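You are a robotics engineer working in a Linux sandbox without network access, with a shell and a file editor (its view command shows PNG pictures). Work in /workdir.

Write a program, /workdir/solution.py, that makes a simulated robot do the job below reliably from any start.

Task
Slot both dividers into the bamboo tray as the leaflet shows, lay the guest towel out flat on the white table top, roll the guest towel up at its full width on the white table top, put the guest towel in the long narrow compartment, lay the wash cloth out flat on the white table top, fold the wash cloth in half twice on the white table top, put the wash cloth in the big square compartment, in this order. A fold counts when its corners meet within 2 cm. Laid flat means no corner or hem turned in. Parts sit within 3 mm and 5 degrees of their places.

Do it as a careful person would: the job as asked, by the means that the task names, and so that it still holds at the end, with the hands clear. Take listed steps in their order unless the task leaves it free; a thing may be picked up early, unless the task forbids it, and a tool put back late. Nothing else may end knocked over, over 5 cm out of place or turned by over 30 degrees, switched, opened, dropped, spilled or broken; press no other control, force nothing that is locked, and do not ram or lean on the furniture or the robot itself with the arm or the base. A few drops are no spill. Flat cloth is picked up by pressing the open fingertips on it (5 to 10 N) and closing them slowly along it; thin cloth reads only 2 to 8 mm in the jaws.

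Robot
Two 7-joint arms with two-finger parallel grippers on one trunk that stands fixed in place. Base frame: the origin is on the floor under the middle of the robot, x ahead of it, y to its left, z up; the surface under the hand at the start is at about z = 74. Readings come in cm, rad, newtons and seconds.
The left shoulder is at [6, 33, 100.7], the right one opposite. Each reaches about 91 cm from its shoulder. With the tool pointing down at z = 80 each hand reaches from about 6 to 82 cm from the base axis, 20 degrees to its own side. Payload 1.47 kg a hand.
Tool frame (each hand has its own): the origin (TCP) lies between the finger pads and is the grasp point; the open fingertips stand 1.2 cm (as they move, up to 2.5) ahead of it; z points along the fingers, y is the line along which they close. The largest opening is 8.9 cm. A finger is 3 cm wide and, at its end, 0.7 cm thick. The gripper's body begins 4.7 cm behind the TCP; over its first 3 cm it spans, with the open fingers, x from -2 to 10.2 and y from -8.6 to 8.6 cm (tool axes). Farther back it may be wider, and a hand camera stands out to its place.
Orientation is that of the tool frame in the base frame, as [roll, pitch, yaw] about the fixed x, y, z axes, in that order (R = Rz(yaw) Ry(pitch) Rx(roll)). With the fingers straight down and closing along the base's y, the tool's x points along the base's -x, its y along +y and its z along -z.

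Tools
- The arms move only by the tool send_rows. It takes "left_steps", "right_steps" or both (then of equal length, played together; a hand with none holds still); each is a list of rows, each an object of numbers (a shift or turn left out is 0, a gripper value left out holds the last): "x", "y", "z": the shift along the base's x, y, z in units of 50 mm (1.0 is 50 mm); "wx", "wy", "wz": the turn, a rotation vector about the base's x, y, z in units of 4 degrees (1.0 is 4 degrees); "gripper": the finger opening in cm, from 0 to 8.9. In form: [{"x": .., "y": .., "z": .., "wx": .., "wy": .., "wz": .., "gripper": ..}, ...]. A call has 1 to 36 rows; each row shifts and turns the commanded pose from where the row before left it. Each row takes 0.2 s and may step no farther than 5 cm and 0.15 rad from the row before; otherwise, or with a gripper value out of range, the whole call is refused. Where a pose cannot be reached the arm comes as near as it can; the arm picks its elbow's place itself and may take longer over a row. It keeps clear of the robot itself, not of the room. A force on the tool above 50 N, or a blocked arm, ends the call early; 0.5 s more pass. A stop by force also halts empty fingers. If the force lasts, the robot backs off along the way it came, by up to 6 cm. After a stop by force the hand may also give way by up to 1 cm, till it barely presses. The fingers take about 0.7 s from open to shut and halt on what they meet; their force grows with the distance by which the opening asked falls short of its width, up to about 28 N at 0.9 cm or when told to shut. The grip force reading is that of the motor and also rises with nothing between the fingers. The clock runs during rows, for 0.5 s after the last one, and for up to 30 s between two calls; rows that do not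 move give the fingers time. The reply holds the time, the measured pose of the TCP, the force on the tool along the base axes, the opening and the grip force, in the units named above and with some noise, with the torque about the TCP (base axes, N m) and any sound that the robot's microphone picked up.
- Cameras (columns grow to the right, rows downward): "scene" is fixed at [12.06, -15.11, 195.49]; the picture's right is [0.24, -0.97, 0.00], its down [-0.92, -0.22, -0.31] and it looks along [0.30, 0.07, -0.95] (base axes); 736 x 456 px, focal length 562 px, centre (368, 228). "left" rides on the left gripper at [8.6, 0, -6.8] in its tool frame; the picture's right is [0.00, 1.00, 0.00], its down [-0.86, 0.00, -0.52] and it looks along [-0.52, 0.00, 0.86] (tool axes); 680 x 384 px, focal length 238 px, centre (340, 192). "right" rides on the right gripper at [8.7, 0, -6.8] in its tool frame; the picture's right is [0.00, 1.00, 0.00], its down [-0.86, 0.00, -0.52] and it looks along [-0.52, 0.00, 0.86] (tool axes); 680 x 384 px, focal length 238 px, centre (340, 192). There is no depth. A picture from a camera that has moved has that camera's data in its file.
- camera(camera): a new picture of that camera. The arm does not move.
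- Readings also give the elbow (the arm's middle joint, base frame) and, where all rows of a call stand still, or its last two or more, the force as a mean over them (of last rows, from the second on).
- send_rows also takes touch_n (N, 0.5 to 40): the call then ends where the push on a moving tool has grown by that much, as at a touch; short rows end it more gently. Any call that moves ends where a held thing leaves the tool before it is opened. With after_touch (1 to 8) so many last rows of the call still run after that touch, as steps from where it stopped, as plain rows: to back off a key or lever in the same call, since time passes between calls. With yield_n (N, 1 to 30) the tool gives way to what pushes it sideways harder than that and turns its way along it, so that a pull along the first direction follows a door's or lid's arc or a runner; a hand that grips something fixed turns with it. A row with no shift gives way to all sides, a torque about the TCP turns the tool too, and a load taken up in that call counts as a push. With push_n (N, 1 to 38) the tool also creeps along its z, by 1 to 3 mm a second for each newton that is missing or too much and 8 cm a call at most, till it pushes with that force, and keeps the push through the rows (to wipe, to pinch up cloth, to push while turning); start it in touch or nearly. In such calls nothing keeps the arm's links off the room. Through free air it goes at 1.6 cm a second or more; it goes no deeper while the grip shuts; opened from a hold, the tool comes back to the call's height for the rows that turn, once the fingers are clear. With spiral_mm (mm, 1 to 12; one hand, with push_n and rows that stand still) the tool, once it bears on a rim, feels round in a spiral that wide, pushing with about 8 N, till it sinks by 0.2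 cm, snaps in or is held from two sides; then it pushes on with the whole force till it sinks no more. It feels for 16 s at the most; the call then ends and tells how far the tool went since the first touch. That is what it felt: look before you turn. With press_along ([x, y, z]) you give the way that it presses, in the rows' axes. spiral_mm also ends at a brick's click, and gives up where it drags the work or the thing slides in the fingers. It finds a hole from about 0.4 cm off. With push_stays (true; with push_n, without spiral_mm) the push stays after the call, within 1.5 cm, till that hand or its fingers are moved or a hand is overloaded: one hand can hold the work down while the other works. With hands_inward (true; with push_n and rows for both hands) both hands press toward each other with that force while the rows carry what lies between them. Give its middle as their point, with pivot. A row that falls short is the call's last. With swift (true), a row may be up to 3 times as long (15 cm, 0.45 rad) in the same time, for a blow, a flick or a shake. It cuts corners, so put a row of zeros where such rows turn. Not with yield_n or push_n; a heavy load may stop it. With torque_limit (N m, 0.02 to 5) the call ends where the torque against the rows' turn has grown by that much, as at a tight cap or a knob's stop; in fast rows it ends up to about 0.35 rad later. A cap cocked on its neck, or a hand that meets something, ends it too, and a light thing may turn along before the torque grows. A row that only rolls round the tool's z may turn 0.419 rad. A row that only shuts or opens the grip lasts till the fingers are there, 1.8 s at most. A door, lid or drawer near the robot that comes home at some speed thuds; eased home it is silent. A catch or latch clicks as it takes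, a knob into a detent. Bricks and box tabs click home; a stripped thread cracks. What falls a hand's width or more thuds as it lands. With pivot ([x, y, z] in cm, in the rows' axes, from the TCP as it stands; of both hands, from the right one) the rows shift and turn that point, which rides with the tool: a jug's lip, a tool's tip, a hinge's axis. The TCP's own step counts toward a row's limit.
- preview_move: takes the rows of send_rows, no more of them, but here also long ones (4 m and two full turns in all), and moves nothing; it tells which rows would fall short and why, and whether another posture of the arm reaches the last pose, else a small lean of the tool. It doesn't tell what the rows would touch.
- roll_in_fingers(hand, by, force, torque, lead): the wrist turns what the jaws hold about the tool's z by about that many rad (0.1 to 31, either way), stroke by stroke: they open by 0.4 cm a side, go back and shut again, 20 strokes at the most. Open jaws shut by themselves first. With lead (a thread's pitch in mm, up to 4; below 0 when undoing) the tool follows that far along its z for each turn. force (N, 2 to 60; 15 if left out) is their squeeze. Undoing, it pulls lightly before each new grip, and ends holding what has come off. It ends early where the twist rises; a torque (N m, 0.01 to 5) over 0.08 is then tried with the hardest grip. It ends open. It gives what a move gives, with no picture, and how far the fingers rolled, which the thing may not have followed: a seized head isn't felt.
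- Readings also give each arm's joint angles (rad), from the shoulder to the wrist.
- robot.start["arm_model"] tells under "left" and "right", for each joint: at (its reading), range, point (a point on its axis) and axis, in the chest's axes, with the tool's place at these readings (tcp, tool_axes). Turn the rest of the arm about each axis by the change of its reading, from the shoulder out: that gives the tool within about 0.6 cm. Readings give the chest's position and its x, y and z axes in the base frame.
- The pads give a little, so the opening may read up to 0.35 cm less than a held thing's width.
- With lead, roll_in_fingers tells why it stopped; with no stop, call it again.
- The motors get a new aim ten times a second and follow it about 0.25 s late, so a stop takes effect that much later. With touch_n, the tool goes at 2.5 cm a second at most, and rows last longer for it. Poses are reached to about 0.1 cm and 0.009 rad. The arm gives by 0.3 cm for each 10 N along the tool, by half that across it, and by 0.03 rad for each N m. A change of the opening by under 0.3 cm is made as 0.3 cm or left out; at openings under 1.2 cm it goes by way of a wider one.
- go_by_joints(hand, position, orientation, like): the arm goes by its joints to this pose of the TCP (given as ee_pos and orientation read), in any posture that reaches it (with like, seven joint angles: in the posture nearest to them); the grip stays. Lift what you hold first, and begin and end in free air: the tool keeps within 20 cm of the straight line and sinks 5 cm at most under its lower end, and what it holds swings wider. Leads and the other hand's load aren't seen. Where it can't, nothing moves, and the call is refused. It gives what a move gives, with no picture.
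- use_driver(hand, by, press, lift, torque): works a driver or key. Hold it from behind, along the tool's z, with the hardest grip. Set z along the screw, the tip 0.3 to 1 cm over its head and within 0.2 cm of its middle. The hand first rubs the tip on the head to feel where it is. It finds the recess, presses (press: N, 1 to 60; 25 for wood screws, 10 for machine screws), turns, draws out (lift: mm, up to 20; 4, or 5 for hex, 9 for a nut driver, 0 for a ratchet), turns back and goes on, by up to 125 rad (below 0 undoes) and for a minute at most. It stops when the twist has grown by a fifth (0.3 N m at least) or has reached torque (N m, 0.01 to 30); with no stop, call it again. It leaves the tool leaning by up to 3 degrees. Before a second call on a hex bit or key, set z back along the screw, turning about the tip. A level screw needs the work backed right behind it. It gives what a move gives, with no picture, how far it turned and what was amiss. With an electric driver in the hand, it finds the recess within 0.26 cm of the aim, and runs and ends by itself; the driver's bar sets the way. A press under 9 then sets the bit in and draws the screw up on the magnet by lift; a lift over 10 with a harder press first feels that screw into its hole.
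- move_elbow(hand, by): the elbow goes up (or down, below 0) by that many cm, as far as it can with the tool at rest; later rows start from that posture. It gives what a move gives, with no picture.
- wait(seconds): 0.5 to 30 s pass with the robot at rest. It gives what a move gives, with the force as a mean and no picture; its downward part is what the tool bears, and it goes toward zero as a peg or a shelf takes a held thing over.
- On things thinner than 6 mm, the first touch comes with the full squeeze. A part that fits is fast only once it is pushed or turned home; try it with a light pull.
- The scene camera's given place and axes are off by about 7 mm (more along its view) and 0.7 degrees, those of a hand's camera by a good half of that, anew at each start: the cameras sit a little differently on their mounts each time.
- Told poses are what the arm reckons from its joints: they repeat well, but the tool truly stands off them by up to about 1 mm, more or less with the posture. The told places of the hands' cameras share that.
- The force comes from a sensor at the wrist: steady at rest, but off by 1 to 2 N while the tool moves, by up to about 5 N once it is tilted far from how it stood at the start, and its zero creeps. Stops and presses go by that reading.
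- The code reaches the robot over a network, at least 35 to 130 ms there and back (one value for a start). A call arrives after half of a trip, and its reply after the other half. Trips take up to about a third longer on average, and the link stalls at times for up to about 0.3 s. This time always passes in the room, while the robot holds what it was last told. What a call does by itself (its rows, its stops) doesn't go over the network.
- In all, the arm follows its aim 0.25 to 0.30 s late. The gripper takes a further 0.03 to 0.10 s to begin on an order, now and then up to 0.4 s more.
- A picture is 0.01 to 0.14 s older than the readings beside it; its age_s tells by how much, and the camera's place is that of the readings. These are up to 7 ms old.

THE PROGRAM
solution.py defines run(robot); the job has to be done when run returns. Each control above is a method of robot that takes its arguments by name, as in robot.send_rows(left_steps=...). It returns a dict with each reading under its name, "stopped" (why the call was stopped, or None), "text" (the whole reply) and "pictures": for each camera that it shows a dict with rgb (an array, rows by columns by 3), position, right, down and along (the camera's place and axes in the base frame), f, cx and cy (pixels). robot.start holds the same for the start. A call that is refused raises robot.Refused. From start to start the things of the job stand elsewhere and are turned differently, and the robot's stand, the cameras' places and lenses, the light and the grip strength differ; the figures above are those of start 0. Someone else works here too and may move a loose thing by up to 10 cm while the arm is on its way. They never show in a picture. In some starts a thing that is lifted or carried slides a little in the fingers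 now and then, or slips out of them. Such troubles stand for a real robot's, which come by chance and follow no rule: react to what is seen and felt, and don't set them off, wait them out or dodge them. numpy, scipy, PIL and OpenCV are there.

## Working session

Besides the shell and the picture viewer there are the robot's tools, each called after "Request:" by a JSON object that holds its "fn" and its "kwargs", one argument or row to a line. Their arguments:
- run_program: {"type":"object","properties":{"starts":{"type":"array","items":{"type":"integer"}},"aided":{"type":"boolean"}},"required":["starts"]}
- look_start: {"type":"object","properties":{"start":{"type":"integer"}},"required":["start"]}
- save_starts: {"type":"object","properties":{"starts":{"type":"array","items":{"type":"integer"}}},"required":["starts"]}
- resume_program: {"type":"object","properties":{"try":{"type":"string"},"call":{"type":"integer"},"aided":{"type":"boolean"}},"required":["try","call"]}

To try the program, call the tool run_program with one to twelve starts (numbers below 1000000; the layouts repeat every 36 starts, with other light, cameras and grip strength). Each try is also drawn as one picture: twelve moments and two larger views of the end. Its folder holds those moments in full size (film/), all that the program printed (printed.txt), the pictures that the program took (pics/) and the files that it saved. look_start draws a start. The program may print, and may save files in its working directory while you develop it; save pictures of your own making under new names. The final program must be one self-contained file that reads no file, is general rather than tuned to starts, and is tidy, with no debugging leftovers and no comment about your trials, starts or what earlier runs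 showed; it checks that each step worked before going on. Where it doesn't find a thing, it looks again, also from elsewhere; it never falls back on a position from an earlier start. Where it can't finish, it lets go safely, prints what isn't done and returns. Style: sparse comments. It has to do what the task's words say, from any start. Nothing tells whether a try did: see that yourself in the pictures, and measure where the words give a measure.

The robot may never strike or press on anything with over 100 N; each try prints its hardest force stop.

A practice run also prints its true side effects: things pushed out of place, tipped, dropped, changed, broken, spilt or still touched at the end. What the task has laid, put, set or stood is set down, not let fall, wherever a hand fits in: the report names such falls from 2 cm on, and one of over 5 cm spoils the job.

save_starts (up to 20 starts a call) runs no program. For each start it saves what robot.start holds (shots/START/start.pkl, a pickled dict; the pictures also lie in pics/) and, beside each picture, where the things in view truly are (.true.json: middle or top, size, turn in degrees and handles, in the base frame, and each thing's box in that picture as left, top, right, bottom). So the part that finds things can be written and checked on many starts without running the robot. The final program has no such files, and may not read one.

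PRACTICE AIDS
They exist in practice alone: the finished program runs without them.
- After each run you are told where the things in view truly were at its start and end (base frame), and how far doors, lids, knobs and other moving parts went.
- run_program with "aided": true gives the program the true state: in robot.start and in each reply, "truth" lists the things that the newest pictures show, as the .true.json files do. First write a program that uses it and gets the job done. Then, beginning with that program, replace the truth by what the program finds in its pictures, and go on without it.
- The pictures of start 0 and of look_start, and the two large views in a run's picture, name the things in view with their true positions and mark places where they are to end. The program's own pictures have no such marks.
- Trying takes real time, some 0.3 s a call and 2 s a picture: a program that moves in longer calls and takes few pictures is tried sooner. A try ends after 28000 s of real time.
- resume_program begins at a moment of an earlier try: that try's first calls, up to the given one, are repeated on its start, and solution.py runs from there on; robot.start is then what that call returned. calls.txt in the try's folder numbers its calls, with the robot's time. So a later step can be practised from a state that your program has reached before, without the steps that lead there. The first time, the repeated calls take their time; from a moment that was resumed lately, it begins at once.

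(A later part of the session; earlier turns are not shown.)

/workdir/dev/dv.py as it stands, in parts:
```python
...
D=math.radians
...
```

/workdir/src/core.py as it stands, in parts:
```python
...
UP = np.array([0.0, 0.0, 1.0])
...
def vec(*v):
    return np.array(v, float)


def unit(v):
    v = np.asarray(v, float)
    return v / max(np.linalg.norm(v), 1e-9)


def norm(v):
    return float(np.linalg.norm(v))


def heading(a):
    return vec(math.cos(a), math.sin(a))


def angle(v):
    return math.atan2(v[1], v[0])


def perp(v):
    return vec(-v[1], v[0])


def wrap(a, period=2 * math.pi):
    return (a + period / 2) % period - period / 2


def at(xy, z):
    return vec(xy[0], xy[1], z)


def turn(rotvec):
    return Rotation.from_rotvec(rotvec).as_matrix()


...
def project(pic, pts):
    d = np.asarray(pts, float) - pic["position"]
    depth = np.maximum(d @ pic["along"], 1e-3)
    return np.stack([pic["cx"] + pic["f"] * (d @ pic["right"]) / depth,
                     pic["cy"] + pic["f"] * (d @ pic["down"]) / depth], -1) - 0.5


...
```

Request:
{"fn": "run_program", "kwargs": {
  "starts": [1,4,9,11,13,17,22,26,28,33],
  "aided": true
}}

```text
start 1: the program ran to its end; ended at 26 s after 15 calls; force stops 0; side effects: none; picture: runs/022_start1/film.png
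truly, at the start (base frame, cm): bamboo tray middle [58.3, -48.7, 76.2], turned -2.0 degrees; long divider middle [71.5, -9.7, 76.9], turned -68.0 degrees; short divider middle [67.3, -11.4, 76.9], turned -68.0 degrees; guest towel middle [52.1, 16.9, 76.2], its own corners [[41.8, 11.4, 74.4], [54.3, 6.8, 77.1], [65.0, 8.3, 74.9], [43.2, 19.4, 78.3]], 28% lying open; white table top top [74.0, -15.0, 74.0], turned -90.0 degrees; long narrow compartment top [48.3, -48.4, 74.6], turned -2.0 degrees; wash cloth middle [84.6, 14.7, 75.9], its own corners [[87.4, 1.5, 74.3], [87.5, 15.5, 74.2], [90.4, 24.0, 74.3], [73.0, 12.7, 74.8]], 33% lying open; big square compartment top [63.2, -55.4, 74.6], turned -2.0 degrees; divider rack middle [69.9, -11.1, 74.9], turned -68.0 degrees
truly, at the end (base frame, cm): bamboo tray middle [58.3, -48.7, 76.2], turned -2.0 degrees; long divider middle [71.5, -9.7, 76.9], turned -68.0 degrees; short divider middle [67.3, -11.4, 76.9], turned -68.0 degrees; guest towel middle [52.1, 16.9, 76.2], its own corners [[41.8, 11.4, 74.4], [54.3, 6.8, 77.1], [65.0, 8.3, 74.9], [43.2, 19.4, 78.3]], 28% lying open; white table top top [74.0, -15.0, 74.0], turned -90.0 degrees; wash cloth middle [84.6, 14.7, 75.9], its own corners [[87.4, 1.5, 74.3], [87.5, 15.5, 74.2], [90.4, 24.0, 74.3], [73.0, 12.7, 74.8]], 33% lying open; big square compartment top [63.2, -55.4, 74.6], turned -2.0 degrees; divider rack middle [69.9, -11.1, 74.9], turned -68.0 degrees

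start 4: the program ran to its end; ended at 27 s after 15 calls; force stops 0; side effects: none; picture: runs/022_start4/film.png
truly, at the start (base frame, cm): bamboo tray middle [54.8, -59.0, 76.2], turned -75.0 degrees; long divider middle [67.0, -10.5, 76.9], turned -80.0 degrees; short divider middle [62.4, -11.3, 76.9], turned -80.0 degrees; guest towel middle [48.7, 22.0, 76.2], its own corners [[37.5, 18.1, 74.5], [51.7, 12.2, 76.8], [61.2, 11.9, 74.4], [40.8, 24.8, 78.7]], 28% lying open; white table top top [69.0, -15.0, 74.0], turned -90.0 degrees; long narrow compartment top [52.2, -49.3, 74.6], turned -75.0 degrees; wash cloth middle [76.2, 11.2, 76.0], its own corners [[81.3, -0.6, 74.3], [78.8, 12.7, 74.2], [79.7, 21.6, 74.3], [65.2, 7.1, 74.8]], 32% lying open; big square compartment top [49.9, -65.6, 74.6], turned -75.0 degrees; divider rack middle [65.0, -11.6, 74.9], turned -80.0 degrees
truly, at the end (base frame, cm): bamboo tray middle [54.8, -59.0, 76.2], turned -75.0 degrees; long divider middle [67.0, -10.5, 76.9], turned -80.0 degrees; short divider middle [62.4, -11.3, 76.9], turned -80.0 degrees; guest towel middle [48.7, 22.0, 76.2], its own corners [[37.5, 18.1, 74.5], [51.7, 12.2, 76.8], [61.2, 11.9, 74.4], [40.8, 24.8, 78.7]], 28% lying open; white table top top [69.0, -15.0, 74.0], turned -90.0 degrees; long narrow compartment top [52.2, -49.3, 74.6], turned -75.0 degrees; wash cloth middle [76.2, 11.2, 76.0], its own corners [[81.3, -0.6, 74.3], [78.8, 12.7, 74.2], [79.7, 21.6, 74.3], [65.2, 7.1, 74.8]], 32% lying open; big square compartment top [49.9, -65.6, 74.6], turned -75.0 degrees; divider rack middle [65.0, -11.6, 74.9], turned -80.0 degrees

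start 9: the program ran to its end; ended at 27 s after 15 calls; force stops 0; side effects: none; picture: runs/022_start9/film.png
truly, at the start (base frame, cm): bamboo tray middle [58.7, -56.5, 76.2], turned -92.0 degrees; long divider middle [73.7, -20.2, 76.9], turned -103.0 degrees; short divider middle [69.2, -19.2, 76.9], turned -103.0 degrees; guest towel middle [51.4, 25.8, 76.2], its own corners [[40.2, 21.6, 74.5], [55.9, 18.2, 76.0], [64.3, 16.1, 74.5], [43.3, 29.0, 78.9]], 28% lying open; white table top top [74.0, -10.0, 74.0], turned -90.0 degrees; long narrow compartment top [59.0, -46.5, 74.6], turned -92.0 degrees; wash cloth middle [78.6, 20.5, 76.1], its own corners [[87.7, 11.1, 74.3], [80.4, 22.7, 74.3], [78.5, 30.2, 74.9], [71.7, 14.7, 74.8]], 28% lying open; big square compartment top [52.0, -61.4, 74.6], turned -92.0 degrees; divider rack middle [71.5, -20.4, 74.9], turned -103.0 degrees
truly, at the end (base frame, cm): bamboo tray middle [58.7, -56.5, 76.2], turned -92.0 degrees; long divider middle [73.7, -20.2, 76.9], turned -103.0 degrees; short divider middle [69.2, -19.2, 76.9], turned -103.0 degrees; guest towel middle [51.4, 25.8, 76.2], its own corners [[40.2, 21.6, 74.5], [55.9, 18.2, 76.0], [64.3, 16.1, 74.5], [43.3, 29.0, 78.9]], 28% lying open; white table top top [74.0, -10.0, 74.0], turned -90.0 degrees; long narrow compartment top [59.0, -46.5, 74.6], turned -92.0 degrees; wash cloth middle [78.6, 20.5, 76.1], its own corners [[87.7, 11.1, 74.3], [80.4, 22.7, 74.3], [78.5, 30.2, 74.9], [71.7, 14.7, 74.8]], 28% lying open; big square compartment top [52.0, -61.4, 74.6], turned -92.0 degrees; divider rack middle [71.5, -20.4, 74.9], turned -103.0 degrees

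start 11: the program ran to its end; ended at 28 s after 15 calls; force stops 0; side effects: none; picture: runs/022_start11/film.png
truly, at the start (base frame, cm): bamboo tray middle [61.2, -52.5, 76.2], turned 94.0 degrees; long divider middle [70.1, -10.4, 76.9], turned -79.0 degrees; short divider middle [65.6, -11.3, 76.9], turned -79.0 degrees; guest towel middle [51.5, 28.1, 76.1], its own corners [[41.0, 23.6, 74.5], [53.7, 18.3, 77.5], [64.3, 19.2, 74.8], [43.7, 32.6, 76.6]], 28% lying open; white table top top [74.0, -5.0, 74.0], turned -90.0 degrees; long narrow compartment top [61.9, -62.6, 74.6], turned 94.0 degrees; wash cloth middle [82.6, 22.9, 76.0], its own corners [[89.6, 11.5, 74.3], [85.2, 24.9, 74.2], [84.2, 33.2, 74.7], [72.6, 18.7, 74.8]], 30% lying open; big square compartment top [67.4, -47.1, 74.6], turned 94.0 degrees; divider rack middle [68.2, -11.6, 74.9], turned -79.0 degrees
truly, at the end (base frame, cm): bamboo tray middle [61.2, -52.5, 76.2], turned 94.0 degrees; long divider middle [70.1, -10.4, 76.9], turned -79.0 degrees; short divider middle [65.6, -11.3, 76.9], turned -79.0 degrees; guest towel middle [51.5, 28.1, 76.1], its own corners [[41.0, 23.6, 74.5], [53.7, 18.3, 77.5], [64.3, 19.2, 74.8], [43.7, 32.6, 76.6]], 28% lying open; white table top top [74.0, -5.0, 74.0], turned -90.0 degrees; long narrow compartment top [61.9, -62.6, 74.6], turned 94.0 degrees; wash cloth middle [82.6, 22.9, 76.0], its own corners [[89.6, 11.5, 74.3], [85.2, 24.9, 74.2], [84.2, 33.2, 74.7], [72.6, 18.7, 74.8]], 30% lying open; big square compartment top [67.4, -47.1, 74.6], turned 94.0 degrees; divider rack middle [68.2, -11.6, 74.9], turned -79.0 degrees

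start 13: the program ran to its end; ended at 28 s after 15 calls; force stops 0; side effects: none; picture: runs/022_start13/film.png
truly, at the start (base frame, cm): bamboo tray middle [44.6, -59.5, 76.2], turned 160.0 degrees; long divider middle [55.1, -18.5, 76.9], turned -93.0 degrees; short divider middle [50.5, -18.3, 76.9], turned -93.0 degrees; guest towel middle [37.4, 24.9, 76.1], its own corners [[26.5, 23.3, 74.5], [39.3, 16.1, 74.3], [47.4, 12.3, 74.8], [29.0, 29.3, 79.8]], 29% lying open; white table top top [59.0, -15.0, 74.0], turned -90.0 degrees; long narrow compartment top [54.0, -63.0, 74.6], turned 160.0 degrees; wash cloth middle [64.8, 16.9, 75.9], its own corners [[71.9, 5.8, 74.3], [66.9, 18.5, 74.3], [64.8, 28.1, 74.3], [54.8, 10.6, 74.8]], 33% lying open; big square compartment top [42.1, -51.7, 74.6], turned 160.0 degrees; divider rack middle [52.9, -19.2, 74.9], turned -93.0 degrees
truly, at the end (base frame, cm): bamboo tray middle [44.6, -59.5, 76.2], turned 160.0 degrees; long divider middle [55.1, -18.5, 76.9], turned -93.0 degrees; short divider middle [50.5, -18.3, 76.9], turned -93.0 degrees; guest towel middle [37.4, 24.9, 76.1], its own corners [[26.5, 23.3, 74.5], [39.3, 16.1, 74.3], [47.4, 12.3, 74.8], [29.0, 29.3, 79.8]], 29% lying open; white table top top [59.0, -15.0, 74.0], turned -90.0 degrees; long narrow compartment top [54.0, -63.0, 74.6], turned 160.0 degrees; wash cloth middle [64.8, 16.9, 75.9], its own corners [[71.9, 5.8, 74.3], [66.9, 18.5, 74.3], [64.8, 28.1, 74.3], [54.8, 10.6, 74.8]], 33% lying open; big square compartment top [42.1, -51.7, 74.6], turned 160.0 degrees; divider rack middle [52.9, -19.2, 74.9], turned -93.0 degrees

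start 17: the program ran to its end; ended at 29 s after 15 calls; force stops 0; side effects: none; picture: runs/022_start17/film.png
truly, at the start (base frame, cm): bamboo tray middle [45.7, -37.9, 76.2], turned -6.0 degrees; long divider middle [79.9, -5.0, 76.5], turned 83.0 degrees; short divider middle [57.4, -3.4, 76.9], turned -76.0 degrees; guest towel middle [37.4, 35.3, 76.1], its own corners [[27.1, 29.7, 74.4], [41.8, 25.9, 77.0], [50.4, 27.1, 74.9], [29.8, 38.8, 76.8]], 29% lying open; white table top top [59.0, 0.0, 74.0], turned -90.0 degrees; long narrow compartment top [35.7, -36.8, 74.6], turned -6.0 degrees; wash cloth middle [64.2, 30.9, 76.1], its own corners [[71.9, 19.9, 74.3], [66.1, 32.9, 74.3], [64.2, 41.6, 74.8], [56.6, 25.8, 74.8]], 29% lying open; big square compartment top [50.1, -44.9, 74.6], turned -6.0 degrees; divider rack middle [60.0, -3.5, 74.9], turned -76.0 degrees
truly, at the end (base frame, cm): bamboo tray middle [45.7, -37.9, 76.2], turned -6.0 degrees; long divider middle [79.9, -5.0, 76.5], turned 83.0 degrees; short divider middle [57.4, -3.4, 76.9], turned -76.0 degrees; guest towel middle [37.4, 35.3, 76.1], its own corners [[27.1, 29.7, 74.4], [41.8, 25.9, 77.0], [50.4, 27.1, 74.9], [29.8, 38.8, 76.8]], 29% lying open; white table top top [59.0, 0.0, 74.0], turned -90.0 degrees; long narrow compartment top [35.7, -36.8, 74.6], turned -6.0 degrees; wash cloth middle [64.2, 30.9, 76.1], its own corners [[71.9, 19.9, 74.3], [66.1, 32.9, 74.3], [64.2, 41.6, 74.8], [56.6, 25.8, 74.8]], 29% lying open; big square compartment top [50.1, -44.9, 74.6], turned -6.0 degrees; divider rack middle [60.0, -3.5, 74.9], turned -76.0 degrees; leaflet middle [78.6, -44.7, 87.3], turned -90.0 degrees

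start 22: the program ran to its end; ended at 28 s after 15 calls; force stops 0; side effects: none; picture: runs/022_start22/film.png
truly, at the start (base frame, cm): bamboo tray middle [51.4, -50.9, 76.2], turned 3.0 degrees; long divider middle [77.6, -14.1, 76.5], turned 86.0 degrees; short divider middle [61.6, -17.9, 76.9], turned -112.0 degrees; guest towel middle [43.4, 24.2, 76.2], its own corners [[32.5, 20.1, 74.5], [42.8, 14.6, 76.3], [56.6, 14.9, 74.5], [34.7, 26.4, 79.3]], 28% lying open; white table top top [64.0, -15.0, 74.0], turned -90.0 degrees; long narrow compartment top [41.3, -51.4, 74.6], turned 3.0 degrees; wash cloth middle [71.6, 15.8, 75.9], its own corners [[78.6, 4.5, 74.3], [73.8, 17.3, 74.3], [71.9, 26.9, 74.3], [61.3, 10.7, 74.8]], 32% lying open; big square compartment top [56.8, -57.1, 74.6], turned 3.0 degrees; divider rack middle [63.6, -19.5, 74.9], turned -112.0 degrees
truly, at the end (base frame, cm): bamboo tray middle [51.4, -50.9, 76.2], turned 3.0 degrees; long divider middle [77.6, -14.1, 76.5], turned 86.0 degrees; short divider middle [61.6, -17.9, 76.9], turned -112.0 degrees; guest towel middle [43.4, 24.2, 76.2], its own corners [[32.5, 20.1, 74.5], [42.8, 14.6, 76.3], [56.6, 14.9, 74.5], [34.7, 26.4, 79.3]], 28% lying open; white table top top [64.0, -15.0, 74.0], turned -90.0 degrees; long narrow compartment top [41.3, -51.4, 74.6], turned 3.0 degrees; wash cloth middle [71.6, 15.8, 75.9], its own corners [[78.6, 4.5, 74.3], [73.8, 17.3, 74.3], [71.9, 26.9, 74.3], [61.3, 10.7, 74.8]], 32% lying open; big square compartment top [56.8, -57.1, 74.6], turned 3.0 degrees; divider rack middle [63.6, -19.5, 74.9], turned -112.0 degrees

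start 26: the program ran to its end; ended at 27 s after 15 calls; force stops 0; side effects: none; picture: runs/022_start26/film.png
truly, at the start (base frame, cm): bamboo tray middle [58.8, -41.8, 76.2], turned -6.0 degrees; long divider middle [85.6, 0.7, 76.5], turned -80.0 degrees; short divider middle [68.0, 0.3, 76.9], turned -114.0 degrees; guest towel middle [47.7, 35.3, 76.2], its own corners [[36.5, 32.6, 74.5], [47.0, 25.0, 77.1], [58.9, 24.5, 74.7], [39.0, 38.6, 78.8]], 28% lying open; white table top top [69.0, 0.0, 74.0], turned -90.0 degrees; long narrow compartment top [48.8, -40.8, 74.6], turned -6.0 degrees; wash cloth middle [75.1, 29.0, 76.1], its own corners [[82.5, 17.8, 74.3], [77.5, 31.2, 74.2], [75.8, 39.5, 74.7], [67.6, 24.5, 74.8]], 30% lying open; big square compartment top [63.2, -48.8, 74.6], turned -6.0 degrees; divider rack middle [70.0, -1.4, 74.9], turned -114.0 degrees
truly, at the end (base frame, cm): bamboo tray middle [58.8, -41.8, 76.2], turned -6.0 degrees; long divider middle [85.6, 0.7, 76.5], turned -80.0 degrees; short divider middle [68.0, 0.3, 76.9], turned -114.0 degrees; guest towel middle [47.7, 35.3, 76.2], its own corners [[36.5, 32.6, 74.5], [47.0, 25.0, 77.1], [58.9, 24.5, 74.7], [39.0, 38.6, 78.8]], 28% lying open; white table top top [69.0, 0.0, 74.0], turned -90.0 degrees; long narrow compartment top [48.8, -40.8, 74.6], turned -6.0 degrees; wash cloth middle [75.1, 29.0, 76.1], its own corners [[82.5, 17.8, 74.3], [77.5, 31.2, 74.2], [75.8, 39.5, 74.7], [67.6, 24.5, 74.8]], 30% lying open; big square compartment top [63.2, -48.8, 74.6], turned -6.0 degrees; divider rack middle [70.0, -1.4, 74.9], turned -114.0 degrees; leaflet middle [90.1, -41.3, 87.3], turned -95.0 degrees

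start 28: the program ran to its end; ended at 29 s after 15 calls; force stops 0; side effects: none; picture: runs/022_start28/film.png
truly, at the start (base frame, cm): bamboo tray middle [59.2, -64.4, 76.2], turned -89.0 degrees; long divider middle [68.7, -29.4, 76.9], turned -93.0 degrees; short divider middle [64.1, -29.1, 76.9], turned -93.0 degrees; guest towel middle [47.0, 15.9, 76.1], its own corners [[36.2, 11.0, 74.5], [50.2, 5.6, 77.1], [59.4, 7.1, 74.7], [40.1, 19.5, 76.4]], 28% lying open; white table top top [69.0, -20.0, 74.0], turned -90.0 degrees; long narrow compartment top [59.0, -54.4, 74.6], turned -89.0 degrees; wash cloth middle [76.2, 13.7, 75.9], its own corners [[86.8, 5.0, 74.3], [77.9, 16.0, 74.2], [74.1, 24.6, 74.3], [68.1, 5.5, 74.8]], 33% lying open; big square compartment top [52.8, -69.6, 74.6], turned -89.0 degrees
truly, at the end (base frame, cm): bamboo tray middle [59.2, -64.4, 76.2], turned -89.0 degrees; long divider middle [68.7, -29.4, 76.9], turned -93.0 degrees; short divider middle [64.1, -29.1, 76.9], turned -93.0 degrees; guest towel middle [47.0, 15.9, 76.1], its own corners [[36.2, 11.0, 74.5], [50.2, 5.6, 77.1], [59.4, 7.1, 74.7], [40.1, 19.5, 76.4]], 28% lying open; white table top top [69.0, -20.0, 74.0], turned -90.0 degrees; long narrow compartment top [59.0, -54.4, 74.6], turned -89.0 degrees; wash cloth middle [76.2, 13.7, 75.9], its own corners [[86.8, 5.0, 74.3], [77.9, 16.0, 74.2], [74.1, 24.6, 74.3], [68.1, 5.5, 74.8]], 33% lying open; big square compartment top [52.8, -69.6, 74.6], turned -89.0 degrees; divider rack middle [66.5, -30.0, 74.9], turned -93.0 degrees

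start 33: the program ran to its end; ended at 26 s after 15 calls; force stops 0; side effects: none; picture: runs/022_start33/film.png
truly, at the start (base frame, cm): bamboo tray middle [42.6, -19.8, 76.2], turned -177.0 degrees; long divider middle [67.1, -11.0, 76.9], turned -90.0 degrees; short divider middle [62.5, -11.0, 76.9], turned -90.0 degrees; guest towel middle [37.0, 33.7, 76.1], its own corners [[25.9, 30.4, 74.5], [39.1, 23.0, 77.0], [48.7, 23.4, 74.9], [28.3, 36.0, 78.6]], 29% lying open; white table top top [59.0, -5.0, 74.0], turned -90.0 degrees; long narrow compartment top [52.7, -19.2, 74.6], turned -177.0 degrees; wash cloth middle [63.7, 20.4, 76.0], its own corners [[69.4, 9.0, 74.3], [66.1, 21.7, 74.3], [66.6, 31.5, 74.3], [52.8, 15.7, 74.8]], 32% lying open; big square compartment top [37.2, -13.6, 74.6], turned -177.0 degrees; divider rack middle [65.0, -11.8, 74.9], turned -90.0 degrees
truly, at the end (base frame, cm): bamboo tray middle [42.6, -19.8, 76.2], turned -177.0 degrees; long divider middle [67.1, -11.0, 76.9], turned -90.0 degrees; short divider middle [62.5, -11.0, 76.9], turned -90.0 degrees; guest towel middle [37.0, 33.7, 76.1], its own corners [[25.9, 30.4, 74.5], [39.1, 23.0, 77.0], [48.7, 23.4, 74.9], [28.3, 36.0, 78.6]], 29% lying open; white table top top [59.0, -5.0, 74.0], turned -90.0 degrees; long narrow compartment top [52.7, -19.2, 74.6], turned -177.0 degrees; wash cloth middle [63.7, 20.4, 76.0], its own corners [[69.4, 9.0, 74.3], [66.1, 21.7, 74.3], [66.6, 31.5, 74.3], [52.8, 15.7, 74.8]], 32% lying open; big square compartment top [37.2, -13.6, 74.6], turned -177.0 degrees; divider rack middle [65.0, -11.8, 74.9], turned -90.0 degrees; leaflet middle [79.8, -43.0, 87.3], turned -88.0 degrees
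```

```bash
cd /workdir; ls runs/022_start1/pics | tr '\n' ' '; cat >> dev/dv.py <<'E'
import json,glob,os
def load(f):
    j=json.load(open(f[:-4]+'.json')); p={k:(np.array(v) if isinstance(v,list) else v) for k,v in j.items()}
    p['rgb']=np.array(Image.open(f).convert('RGB')); p['file']=f; return p
def pics(run,cam='*'):
    return [load(f) for f in sorted(glob.glob(f'/workdir/runs/{run}/pics/*_{cam}.png'))]
def truth0(s):
    T={}
    for f in glob.glob(f'/workdir/shots/{s%36}/pics/*.true.json'):
        for t in json.load(open(f))['things']: T[t['name']]=t
    return T
def grid(ims,cols,w=None,f='/workdir/dev/a.png'):
    w=w or max(i.shape[1] for i in ims)
    ims=[cv2.resize(i,(w,int(i.shape[0]*w/i.shape[1])),interpolation=cv2.INTER_AREA if w<i.shape[1] else cv2.INTER_CUBIC) for i in ims]
    h=max(i.shape[0] for i in ims); out=[]
    for i in ims:
        o=np.zeros((h,w,3),np.uint8); o[:i.shape[0]]=i if i.ndim==3 else i[...,None]; out.append(o)
    while len(out)%cols: out.append(np.zeros((h,w,3),np.uint8))
    Image.fromarray(np.vstack([np.hstack(out[i:i+cols]) for i in range(0,len(out),cols)])).save(f)
E
cat > /tmp/a.py <<'E'
import sys; sys.path.insert(0,'/workdir/dev')
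from dv import *
ims=[]
for s in (1,4,9,11,13,17,22,26,28,33):
    P=pics(f'022_start{s}','right'); L=pics(f'022_start{s}','left')
    ims+=[L[1]['rgb'],P[1]['rgb']]
grid(ims,4,440)
E
python3 /tmp/a.py
```

```text
000_left.json 000_left.png 000_right.json 000_right.png 000_scene.json 000_scene.png 003_left.json 003_left.png 004_right.json 004_right.png 006_right.json 006_right.png 009_right.json 009_right.png 011_right.json 011_right.png 014_right.json 014_right.png 016_right.json 016_right.png 018_right.json 018_right.png 
```

View /workdir/dev/a.png

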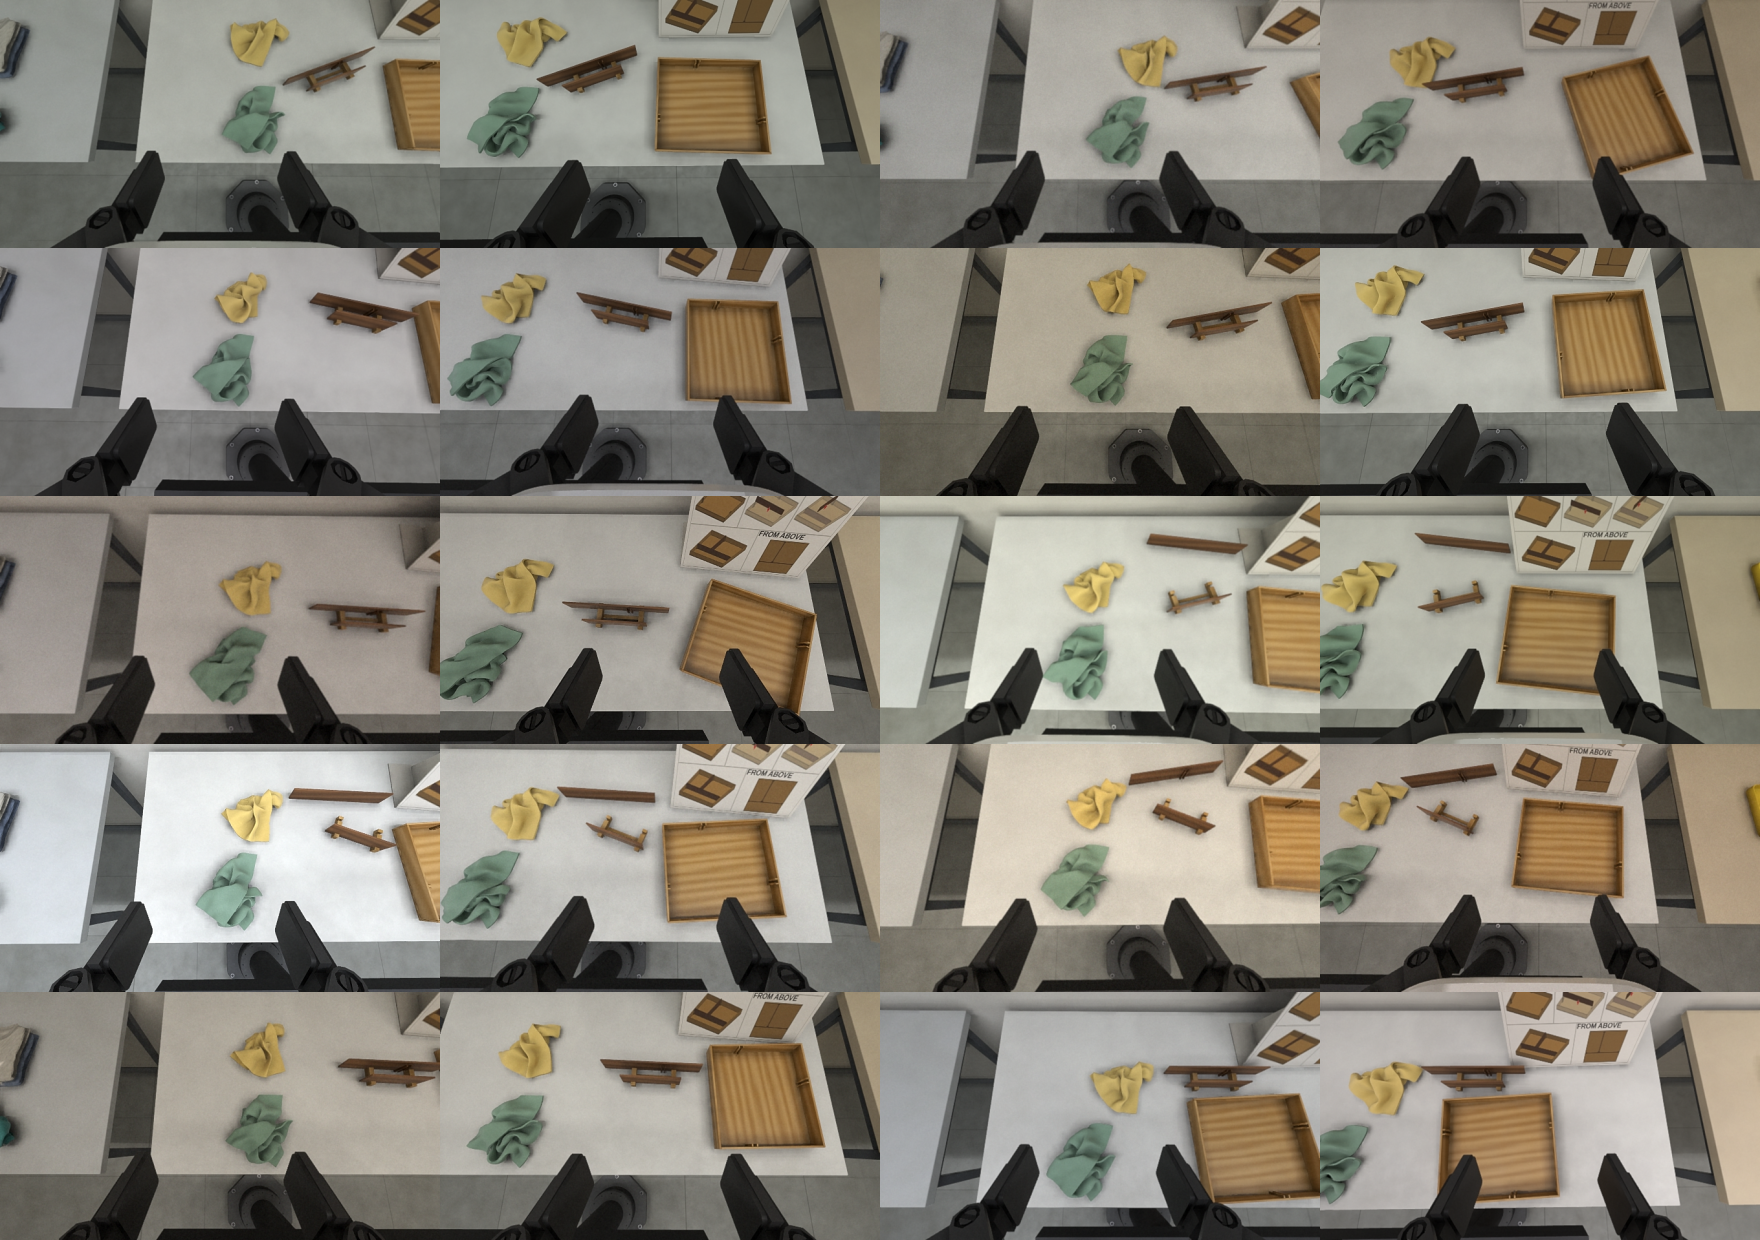

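```bash
cd /workdir; cat > /tmp/a.py <<'E'
import sys; sys.path.insert(0,'/workdir/dev')
from dv import *
def chroma(rgb):
    f=np.log(cv2.GaussianBlur(rgb.astype(np.float32),(0,0),.8)+3)
    return np.stack([f[...,0]-f[...,1],f[...,1]-f[...,2]],-1),f[...,1]
plot=np.full((800,1000,3),255,np.uint8)
def put(ab,col):
    for a,b in ab: cv2.circle(plot,(int(400+a*700),int(700-b*600)),1,col,-1)
rng=np.random.default_rng(0)
for s in (1,4,9,11,13,17,22,26,28,33):
    T=truth0(s)
    for cam in ('left','right'):
        P=pics(f'022_start{s}',cam)[1:]
        ab,l=chroma(P[0]['rgb']); X=np.stack([rng.uniform(45,90,3000),rng.uniform(-60,45,3000),np.full(3000,74)],-1)
        def samp(p,ab,X):
            u=project(p,X).round().astype(int); ok=(u[:,0]>=0)&(u[:,0]<680)&(u[:,1]>=0)&(u[:,1]<235); return ab[u[ok,1],u[ok,0]]
        wb=np.median(samp(P[0],ab,X),0); print(s,cam,wb,np.exp(np.median(samp(P[0],l,X))).round(),end=' | ')
        for p in P:
            ab,l=chroma(p['rgb']); ab=ab-wb
            def box(n,lo,hi,k=150):
                t=T[n]; a=D(t['yaw']); q=rng.uniform(lo,hi,(k,3)); return vec(*t['centre'])+q[:,:1]*at(heading(a),0)+q[:,1:2]*at(perp(heading(a)),0)+q[:,2:]*UP
            put(samp(p,ab,box('bamboo tray',(-15,-16,-2),(15,16,2))),(255,128,0))
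            if p is P[0] or p is P[-1]:
                put(samp(p,ab,box('long divider',(-15,-.1,0),(15,.1,2))),(160,0,0))
            if p is P[0]:
                for n,col in(('wash cloth',(200,200,0)),('guest towel',(0,160,0))): put(samp(p,ab,vec(*T[n]['centre'])+rng.uniform(-4,4,(150,3))*vec(1,1,0)),col)
                put(samp(p,ab,X[:200]),(90,90,255))
    print()
for v in np.arange(-.5,1,.1):
    cv2.putText(plot,f'{v:.1f}',(int(400+v*700)-10,795),0,.4,(0,0,0)); cv2.putText(plot,f'{v:.1f}',(0,int(700-v*600)+4),0,.4,(0,0,0))
Image.fromarray(plot).save('/workdir/dev/a.png')
E
python3 /tmp/a.py
```

```text
1 left [-0.01  0.05] 169.0 | 1 right [-0.02  0.05] 162.0 | 
4 left [0.02 0.05] 174.0 | 4 right [0.03 0.06] 154.0 | 
9 left [0.01 0.01] 174.0 | 9 right [0.   0.01] 160.0 | 
11 left [0.05 0.12] 162.0 | 11 right [0.   0.05] 179.0 | 
13 left [0.06 0.06] 151.0 | 13 right [0.03 0.05] 165.0 | 
17 left [0.   0.07] 198.0 | 17 right [0.   0.08] 174.0 | 
22 left [-0.01  0.  ] 230.0 | 22 right [0.01 0.03] 190.0 | 
26 left [0.06 0.1 ] 190.0 | 26 right [0.06 0.08] 154.0 | 
28 left [0.04 0.08] 169.0 | 28 right [0.02 0.05] 181.0 | 
33 left [0.   0.01] 174.0 | 33 right [0.03 0.02] 180.0 | 
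```

View /workdir/dev/a.png

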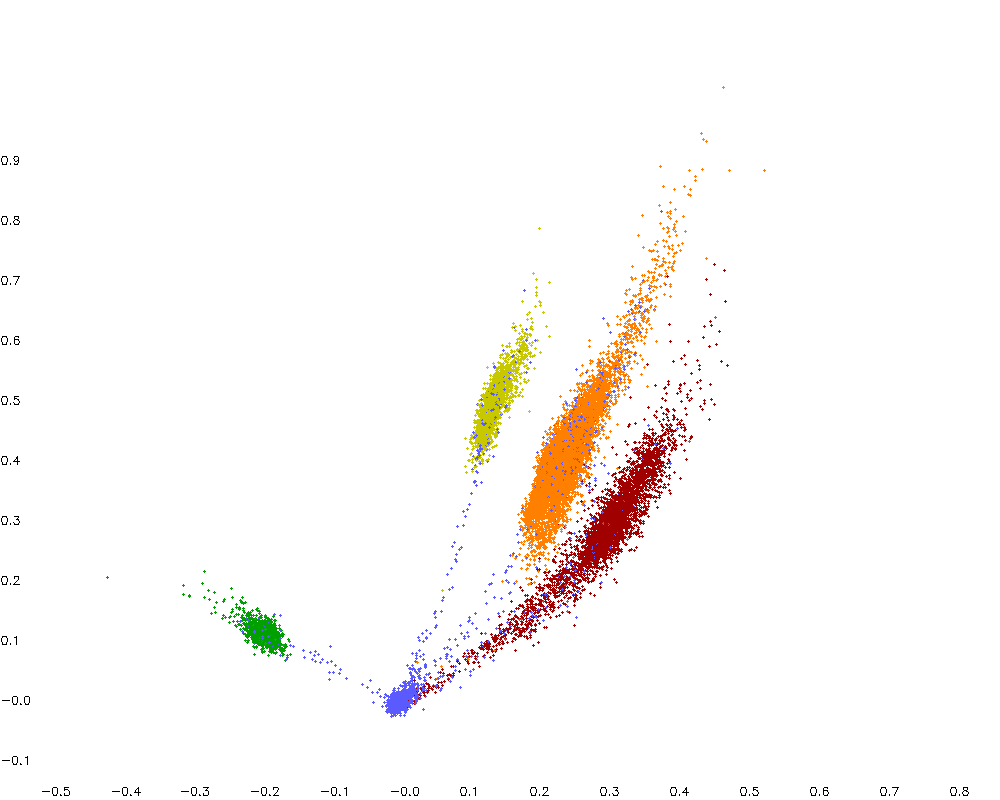

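```bash
cd /workdir; cat > src/sight.py <<'E'
from core import *

# ---------------------------------------------------------------- seeing

TABLE = 74.0
TRAY = vec(30.8, 34.2, 4.5)
WALL = 0.6
LONG = vec(32.8, 0.6, 5.0)
SHORT = vec(19.3, 0.6, 5.0)
CROSS = vec(-5.0, 3.8)  # where the dividers meet, in the tray's frame
PLAIN, HIDDEN, BAMBOO, WALNUT, GREEN, YELLOW = range(6)


def remount(pic, mount):
    """The picture's camera, shifted by mount[:3] and turned by mount[3:] in its own axes."""
    axes = np.array([pic["right"], pic["down"], pic["along"]], float).T
    new = axes @ turn(mount[3:])
    return {**pic, "position": np.array(pic["position"]) + axes @ mount[:3],
            "right": new[:, 0], "down": new[:, 1], "along": new[:, 2]}


def sample(image, px, border=0, nearest=False):
    px = np.asarray(px, np.float32)
    flat = px.reshape(-1, 1, 2) if px.ndim != 3 else px
    out = cv2.remap(image, flat[..., 0], flat[..., 1], cv2.INTER_NEAREST if nearest else cv2.INTER_LINEAR,
                    borderMode=cv2.BORDER_CONSTANT, borderValue=border)
    return out.reshape(px.shape[:-1] + image.shape[2:])


def colours(rgb):
    """Per pixel: log red/green, log green/blue and log brightness."""
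    f = np.log(cv2.GaussianBlur(rgb.astype(np.float32), (0, 0), 0.8) + 3)
    return np.stack([f[..., 0] - f[..., 1], f[..., 1] - f[..., 2], f[..., 1]], -1)


class Grid:
    """A patch of the table seen from above: rows along x, columns along y."""

    def __init__(self, low, high, step):
        self.low, self.step = np.asarray(low, float), step
        self.xy = np.stack(np.meshgrid(np.arange(low[0], high[0], step), np.arange(low[1], high[1], step),
                                       indexing="ij"), -1)

    def points(self, z):
        return np.dstack([self.xy, np.full(self.xy.shape[:2], z)])

    def cell(self, xy):
        return ((np.asarray(xy) - self.low) / self.step)[..., ::-1]

    def disc(self, diameter):
        n = int(diameter / self.step) | 1
        return cv2.getStructuringElement(cv2.MORPH_ELLIPSE, (n, n))

    def opened(self, mask, diameter):
        return cv2.morphologyEx(mask.astype(np.uint8), cv2.MORPH_OPEN, self.disc(diameter)) > 0

    def closed(self, mask, diameter):
        return cv2.morphologyEx(mask.astype(np.uint8), cv2.MORPH_CLOSE, self.disc(diameter)) > 0

    def area(self, mask):
        return float(mask.sum()) * self.step ** 2

    def pieces(self, mask, least):
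        labels, count = ndimage.label(mask, np.ones((3, 3)))
        sizes = np.bincount(labels.ravel())[1:] * self.step ** 2
        return [labels == k + 1 for k in np.argsort(-sizes) if sizes[k] >= least]

    def rectangle(self, mask):
        """Middle, length, breadth and heading of the smallest rectangle round the mask."""
        c, (a, b), degrees = cv2.minAreaRect(self.xy[mask].astype(np.float32))
        return vec(*c), max(a, b), min(a, b), math.radians(degrees + (0 if a >= b else 90))


WHOLE = Grid((15, -100), (115, 85), 0.3)


def white_of(pic):
    spots = project(pic, Grid((45, -60), (90, 45), 1.5).points(TABLE))
    seen = sample(colours(pic["rgb"]), spots).reshape(-1, 3)
    return np.median(seen[seen[:, 2] > 4], 0)[:2]


class View:
    """A picture whose pixels are sorted by material."""

    def __init__(self, pic, white, mount):
        self.raw, self.pic = pic, remount(pic, mount)
        c = colours(pic["rgb"])
        a, b, self.light = c[..., 0] - white[0], c[..., 1] - white[1], c[..., 2]
        self.tint = np.hypot(a, b)
        self.level = np.percentile(self.light[self.tint < 0.1], 80)
        self.blue = cv2.GaussianBlur(pic["rgb"][..., 2].astype(np.float32), (0, 0), 0.6)
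        kind = np.full(a.shape, PLAIN, np.uint8)
        kind[self.light < self.level - 1.0] = HIDDEN
        lit = c[..., 2] + np.maximum(a, 0) > self.level - 1.75
        kind[lit & (self.tint > 0.21) & (a > 0) & (b > 0)] = BAMBOO
        kind[lit & (a > 0.14) & (b > 0.04) & (b < np.maximum(2 * a - 0.19, 1.05 * a))] = WALNUT
        kind[lit & (b > 0.22) & (a < 0.39 * b)] = YELLOW
        kind[lit & (a < -0.1) & (b > -0.02) & (b < -1.5 * a)] = GREEN
        self.kind = kind

    def kinds(self, pts):
        return sample(self.kind, project(self.pic, pts), HIDDEN, nearest=True)

    def upright(self, grid, kinds, heights):
        """Where these materials fill all these heights, as far as this view can tell."""
        return np.all([np.isin(self.kinds(grid.points(z)), kinds) for z in heights], 0)

    def ripple(self, middle, along, half=1.1):
        """How much the brightness changes along a short line; None where it is out of sight."""
        line = middle + np.linspace(-half, half, 23)[:, None] * along
        if (self.kinds(line) == HIDDEN).mean() > 0.5:
            return None
        return float(np.abs(np.diff(sample(self.light, project(self.pic, line)))).sum())


class Box:
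    SIGNS = np.array([[x, y, z] for x in (-1, 1) for y in (-1, 1) for z in (-1, 1)], float)

    def __init__(self, size, p, R):
        self.size, self.p, self.R = size, np.asarray(p, float), R

    @classmethod
    def standing(cls, size, xy, yaw, foot=TABLE):
        return cls(size, at(xy, foot + size[2] / 2), turn(UP * yaw))

    @property
    def yaw(self):
        return angle(self.R[:, 0])

    def point(self, local):
        return self.p + np.asarray(local, float) @ self.R.T

    def corners(self):
        return self.point(self.SIGNS * self.size / 2)

    def nudged(self, d):
        """Shifted by d[:3] and turned by d[3:] in its own axes."""
        return Box(self.size, self.point(d[:3]), self.R @ turn(d[3:]))

    def reversed(self):
        return self.nudged(vec(0, 0, 0, 0, 0, math.pi))


def outline(view, box, span, kinds):
    """Points of the box's outline, where the picture has them, their normals, and how many were in sight."""
    local = Box.SIGNS * box.size / 2
    hull = cv2.convexHull(project(view.pic, box.corners()).astype(np.float32), returnPoints=False)[:, 0]
    inner = project(view.pic, box.p)
    points, normals = [], []
    for i, j in zip(hull, np.roll(hull, -1)):
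        u, v = project(view.pic, box.point(local[[i, j]]))
        count = int(np.clip(norm(v - u) / 4, 3, 50))
        n = perp(unit(v - u))
        points += [local[i] + (local[j] - local[i]) * t for t in np.linspace(0, 1, count + 2)[1:-1]]
        normals += [n * np.sign(n @ (u - inner))] * count
    points, normals = np.array(points), np.array(normals)
    px = project(view.pic, box.point(points))
    t = np.arange(-span - 3, span + 3.01, 0.5)
    lines = px[:, None] + t[None, :, None] * normals[:, None]
    kind = sample(view.kind, lines, HIDDEN, nearest=True)
    blue = sample(view.blue, lines)
    mine, plain = np.isin(kind, kinds), kind == PLAIN
    rise = np.where(mine[:, 2:-10] & plain[:, 10:-2] & plain[:, 12:], blue[:, 7:-5] - blue[:, 5:-7], 0)
    best = (rise * np.exp(-0.5 * (t[6:-6] / span) ** 2)).argmax(1)
    row = np.arange(len(px))
    near = best[:, None] + 6 + np.arange(-3, 4)
    slope = np.maximum(blue[row[:, None], near + 1] - blue[row[:, None], near - 1], 0) ** 2
    offset = (slope * t[near]).sum(1) / np.maximum(slope.sum(1), 1e-6)
    good = rise[row, best] > 5
    in_sight = (kind[:, len(t) // 2 - 2] != HIDDEN).sum()
    return points[good], (px + offset[:, None] * normals)[good], normals[good], in_sight


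def fit(box, views, kinds, freedom, spans=(8, 4, 2), mount=None):
    """Fit a box to its outline. `freedom` is how far it may be off in each of its own six axes.

    With `mount`, the camera's mount is fitted too. Returns the box, the share of the outline that agrees
    and the mount."""
    first, freedom = box, np.asarray(freedom, float)
    spread = np.r_[freedom, np.repeat([0.5, 0.008], 3) * (mount is not None)]
    free, state = spread > 0, np.zeros(12)

    def misses(x, found):
        state[free] = x * spread[free]
        moved_box, out = first.nudged(state[:6]), []
        for view, (points, px, normals, _) in zip(views, found):
            pic = view.pic if mount is None else remount(view.raw, state[6:])
            out.append(((project(pic, moved_box.point(points)) - px) * normals).sum(1))
        return np.concatenate(out)

    if mount is not None:
        state[6:] = mount
    x = state[free] / spread[free]
    for span in spans:
        found = [outline(view, box, span, kinds) for view in views]
        if sum(len(f[0]) for f in found) < 8:
            return box, 0.0, mount
        x = optimize.least_squares(lambda x: np.r_[misses(x, found), x * 0.5], x, loss="cauchy",
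                                   f_scale=0.15 * span + 0.2, diff_step=1e-3, max_nfev=15).x
        error = misses(x, found)
        box = first.nudged(state[:6])
        if mount is not None:
            for view in views:
                view.pic = remount(view.raw, state[6:])
    return box, (np.abs(error) < 1).sum() / max(sum(f[3] for f in found), 40), state[6:].copy()


WOOD = (BAMBOO, WALNUT)
SLIDING = vec(3, 3, 0, 0, 0, 0.2)


def table_edges(view):
    """The x of the table's near edge and the y of its left edge."""
    grid = Grid((15, -10), (85, 90), 0.25)
    light = sample(view.light, project(view.pic, grid.points(TABLE)), float(view.level))
    plain = view.kinds(grid.points(TABLE)) == PLAIN
    bright = np.where(plain, light > view.level - 0.33, np.nan)
    x, y = grid.xy[:, 0, 0], grid.xy[0, :, 1]

    def share(patch, axis):
        return np.nansum(patch, axis) / np.maximum(np.isfinite(patch).sum(axis), 1)

    near = x[(share(bright[:, y < 42], 1) < 0.5) & (x < 50)]
    left = y[(share(bright[x > 50], 0) < 0.5) & (y > 35)]
    return (near.max() if len(near) else None), (left.min() if len(left) else None)


def find_tray(view):
    mask = WHOLE.opened(WHOLE.closed(view.upright(WHOLE, WOOD, (TABLE + 0.5, TABLE + 4.3)), 1.5), 9)
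    fits = []
    for piece in WHOLE.pieces(mask, 400):
        middle, _, _, yaw = WHOLE.rectangle(piece)
        for a in (yaw, yaw + math.pi / 2):
            fits.append(fit(Box.standing(TRAY, middle, a), [view], WOOD, SLIDING, (16, 8, 4, 2))[:2])
    box, share = max(fits, key=lambda f: f[1], default=(None, 0))
    return box if share > 0.45 else None


def likelier(box, views, marks):
    """The box or the box turned end for end, whichever shows its ribs at `marks` (place, direction)."""
    score = np.zeros(2)
    for view in views:
        for place, along in marks:
            seen = [view.ripple(b.point(place), b.R @ along) for b in (box, box.reversed())]
            if None not in seen:
                score += seen
    return (box if score[0] >= score[1] else box.reversed()), score.max() / max(score.min(), 0.05)


TRAY_RIBS = [(vec(CROSS[0], s * (TRAY[1] / 2 - WALL - 0.45), 2.0), vec(1, 0, 0)) for s in (1, -1)] + [
    (vec(TRAY[0] / 2 - WALL - 0.45, CROSS[1], 2.0), vec(0, 1, 0))]
LONG_RIBS = [(vec(CROSS[1], -0.85, 1.3), vec(1, 0, 0))]


def walnut_spots(view, tray):
    """Middle, length, breadth and heading of every dark wooden thing outside the tray, largest first."""
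    mask = view.upright(WHOLE, (WALNUT,), (TABLE + 2.2, TABLE + 3.4, TABLE + 4.6))
    mask &= (np.abs((WHOLE.points(TABLE) - tray.p) @ tray.R)[..., :2] > TRAY[:2] / 2 + 1).any(-1)
    return [WHOLE.rectangle(piece) for piece in WHOLE.pieces(WHOLE.closed(mask, 1), 4)]


def find_divider(view, size, tray):
    fits = []
    for middle, length, breadth, yaw in walnut_spots(view, tray):
        if size[0] - 5 < length < size[0] + 5:
            for aside in np.arange(-(breadth // 3), breadth // 3 + 0.1) * 1.5:
                box = Box.standing(size, middle + perp(heading(yaw)) * aside, yaw, TABLE + 0.2)
                fits.append(fit(box, [view], (WALNUT,), vec(3, 2, 0.2, 0, 0, 0.1), (8, 4, 2))[:2])
    box, share = max(fits, key=lambda f: f[1], default=(None, 0))
    return box if share > 0.3 else None
E
cat > dev/t_wood.py <<'E'
import sys; sys.path.insert(0,'/workdir/dev')
from dv import *
from sight import *
PAL=np.array([[200,200,200],[0,0,0],[255,150,0],[140,0,0],[0,180,0],[255,255,0]],np.uint8)
def err(b,t):
    if b is None: return None
    d=b.p-vec(*t['centre']); return np.r_[d,math.degrees(wrap(b.yaw-D(t['yaw'])))].round(2)
if __name__=='__main__':
  ims=[]
  for s in (1,4,9,11,13,17,22,26,28,33):
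    T=truth0(s); P=pics(f'022_start{s}','right')[1:]; L=pics(f'022_start{s}','left')[1]
    t0=time.time()
    w=white_of(P[0]); V=[View(p,w,np.zeros(6)) for p in P]
    print(s,'edges',vec(*table_edges(View(L,white_of(L),np.zeros(6))))-vec(*T['white table top']['top'][:2])+vec(34,-69),end=' ')
    tray=find_tray(V[0]); print('coarse',err(tray,T['bamboo tray']))
    tray,sh,m=fit(tray,V[:5],WOOD,SLIDING,(14,7,4,2,2),np.zeros(6))
    tray,conf=likelier(tray,V[:5],TRAY_RIBS)
    print('  fine',err(tray,T['bamboo tray']),round(sh,2),m*vec(1,1,1,57,57,57),'conf',round(conf,1),'singles',np.abs([fit(tray,[v],WOOD,SLIDING,(3,2))[0].p-tray.p for v in V[:5]]).max(0))
    V=[View(p,w,m) for p in P]
    for n,size in (('long divider',LONG),('short divider',SHORT)):
        bs=[find_divider(V[k],size,tray) for k in (0,5,6)]
        print('  ',n,*[err(b,T[n]) for b in bs],end=' ')
        b=next((b for b in bs if b),None)
        if b:
            b,sh,_=fit(b,V[5:7],(WALNUT,),vec(3,2,.3,.02,0,.1),(6,3,2)); 
            if size is LONG: b,conf=likelier(b,V[5:7],LONG_RIBS); print('conf',round(conf,1),end=' ')
            print('->',err(b,T[n]),round(sh,2))
    print('  t',round(time.time()-t0,1))
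    if s in (13,22,26,33): ims+=[PAL[V[k].kind] for k in (0,1,5,6)]
  grid(ims,4,440)
E
python3 dev/t_wood.py
```

```text
1 edges [-0.75  1.  ] coarse [  -0.38    0.33    0.05 -179.36]
  fine [ 0.18 -0.07  0.05  0.62] 0.84 [ 0.41 -0.04  0.78  0.26  0.48 -0.31] conf 7.0 singles [0.43 0.07 0.  ]
   long divider [   0.34    0.28   -0.31 -179.68] [   0.6    -0.01   -0.19 -179.73] [   0.56   -0.05   -0.07 -179.65] conf 8.3 -> [ 0.59  0.02 -0.11  0.28] 0.82
   short divider None [   0.04   -0.03    0.08 -179.66] [   0.07   -0.14    0.04 -179.96] -> [   0.07   -0.13    0.02 -179.86] 0.77
  t 0.7
4 edges [-1.    0.75] coarse NoneTraceback (most recent call last):
  File "/workdir/dev/t_wood.py", line 16, in <module>
    tray,sh,m=fit(tray,V[:5],WOOD,SLIDING,(14,7,4,2,2),np.zeros(6))
              ~~~^^^^^^^^^^^^^^^^^^^^^^^^^^^^^^^^^^^^^^^^^^^^^^^^^^
  File "/workdir/src/sight.py", line 196, in fit
    found = [outline(view, box, span, kinds) for view in views]
             ~~~~~~~^^^^^^^^^^^^^^^^^^^^^^^^
  File "/workdir/src/sight.py", line 147, in outline
    local = Box.SIGNS * box.size / 2
                        ^^^^^^^^
AttributeError: 'NoneType' object has no attribute 'size'
```

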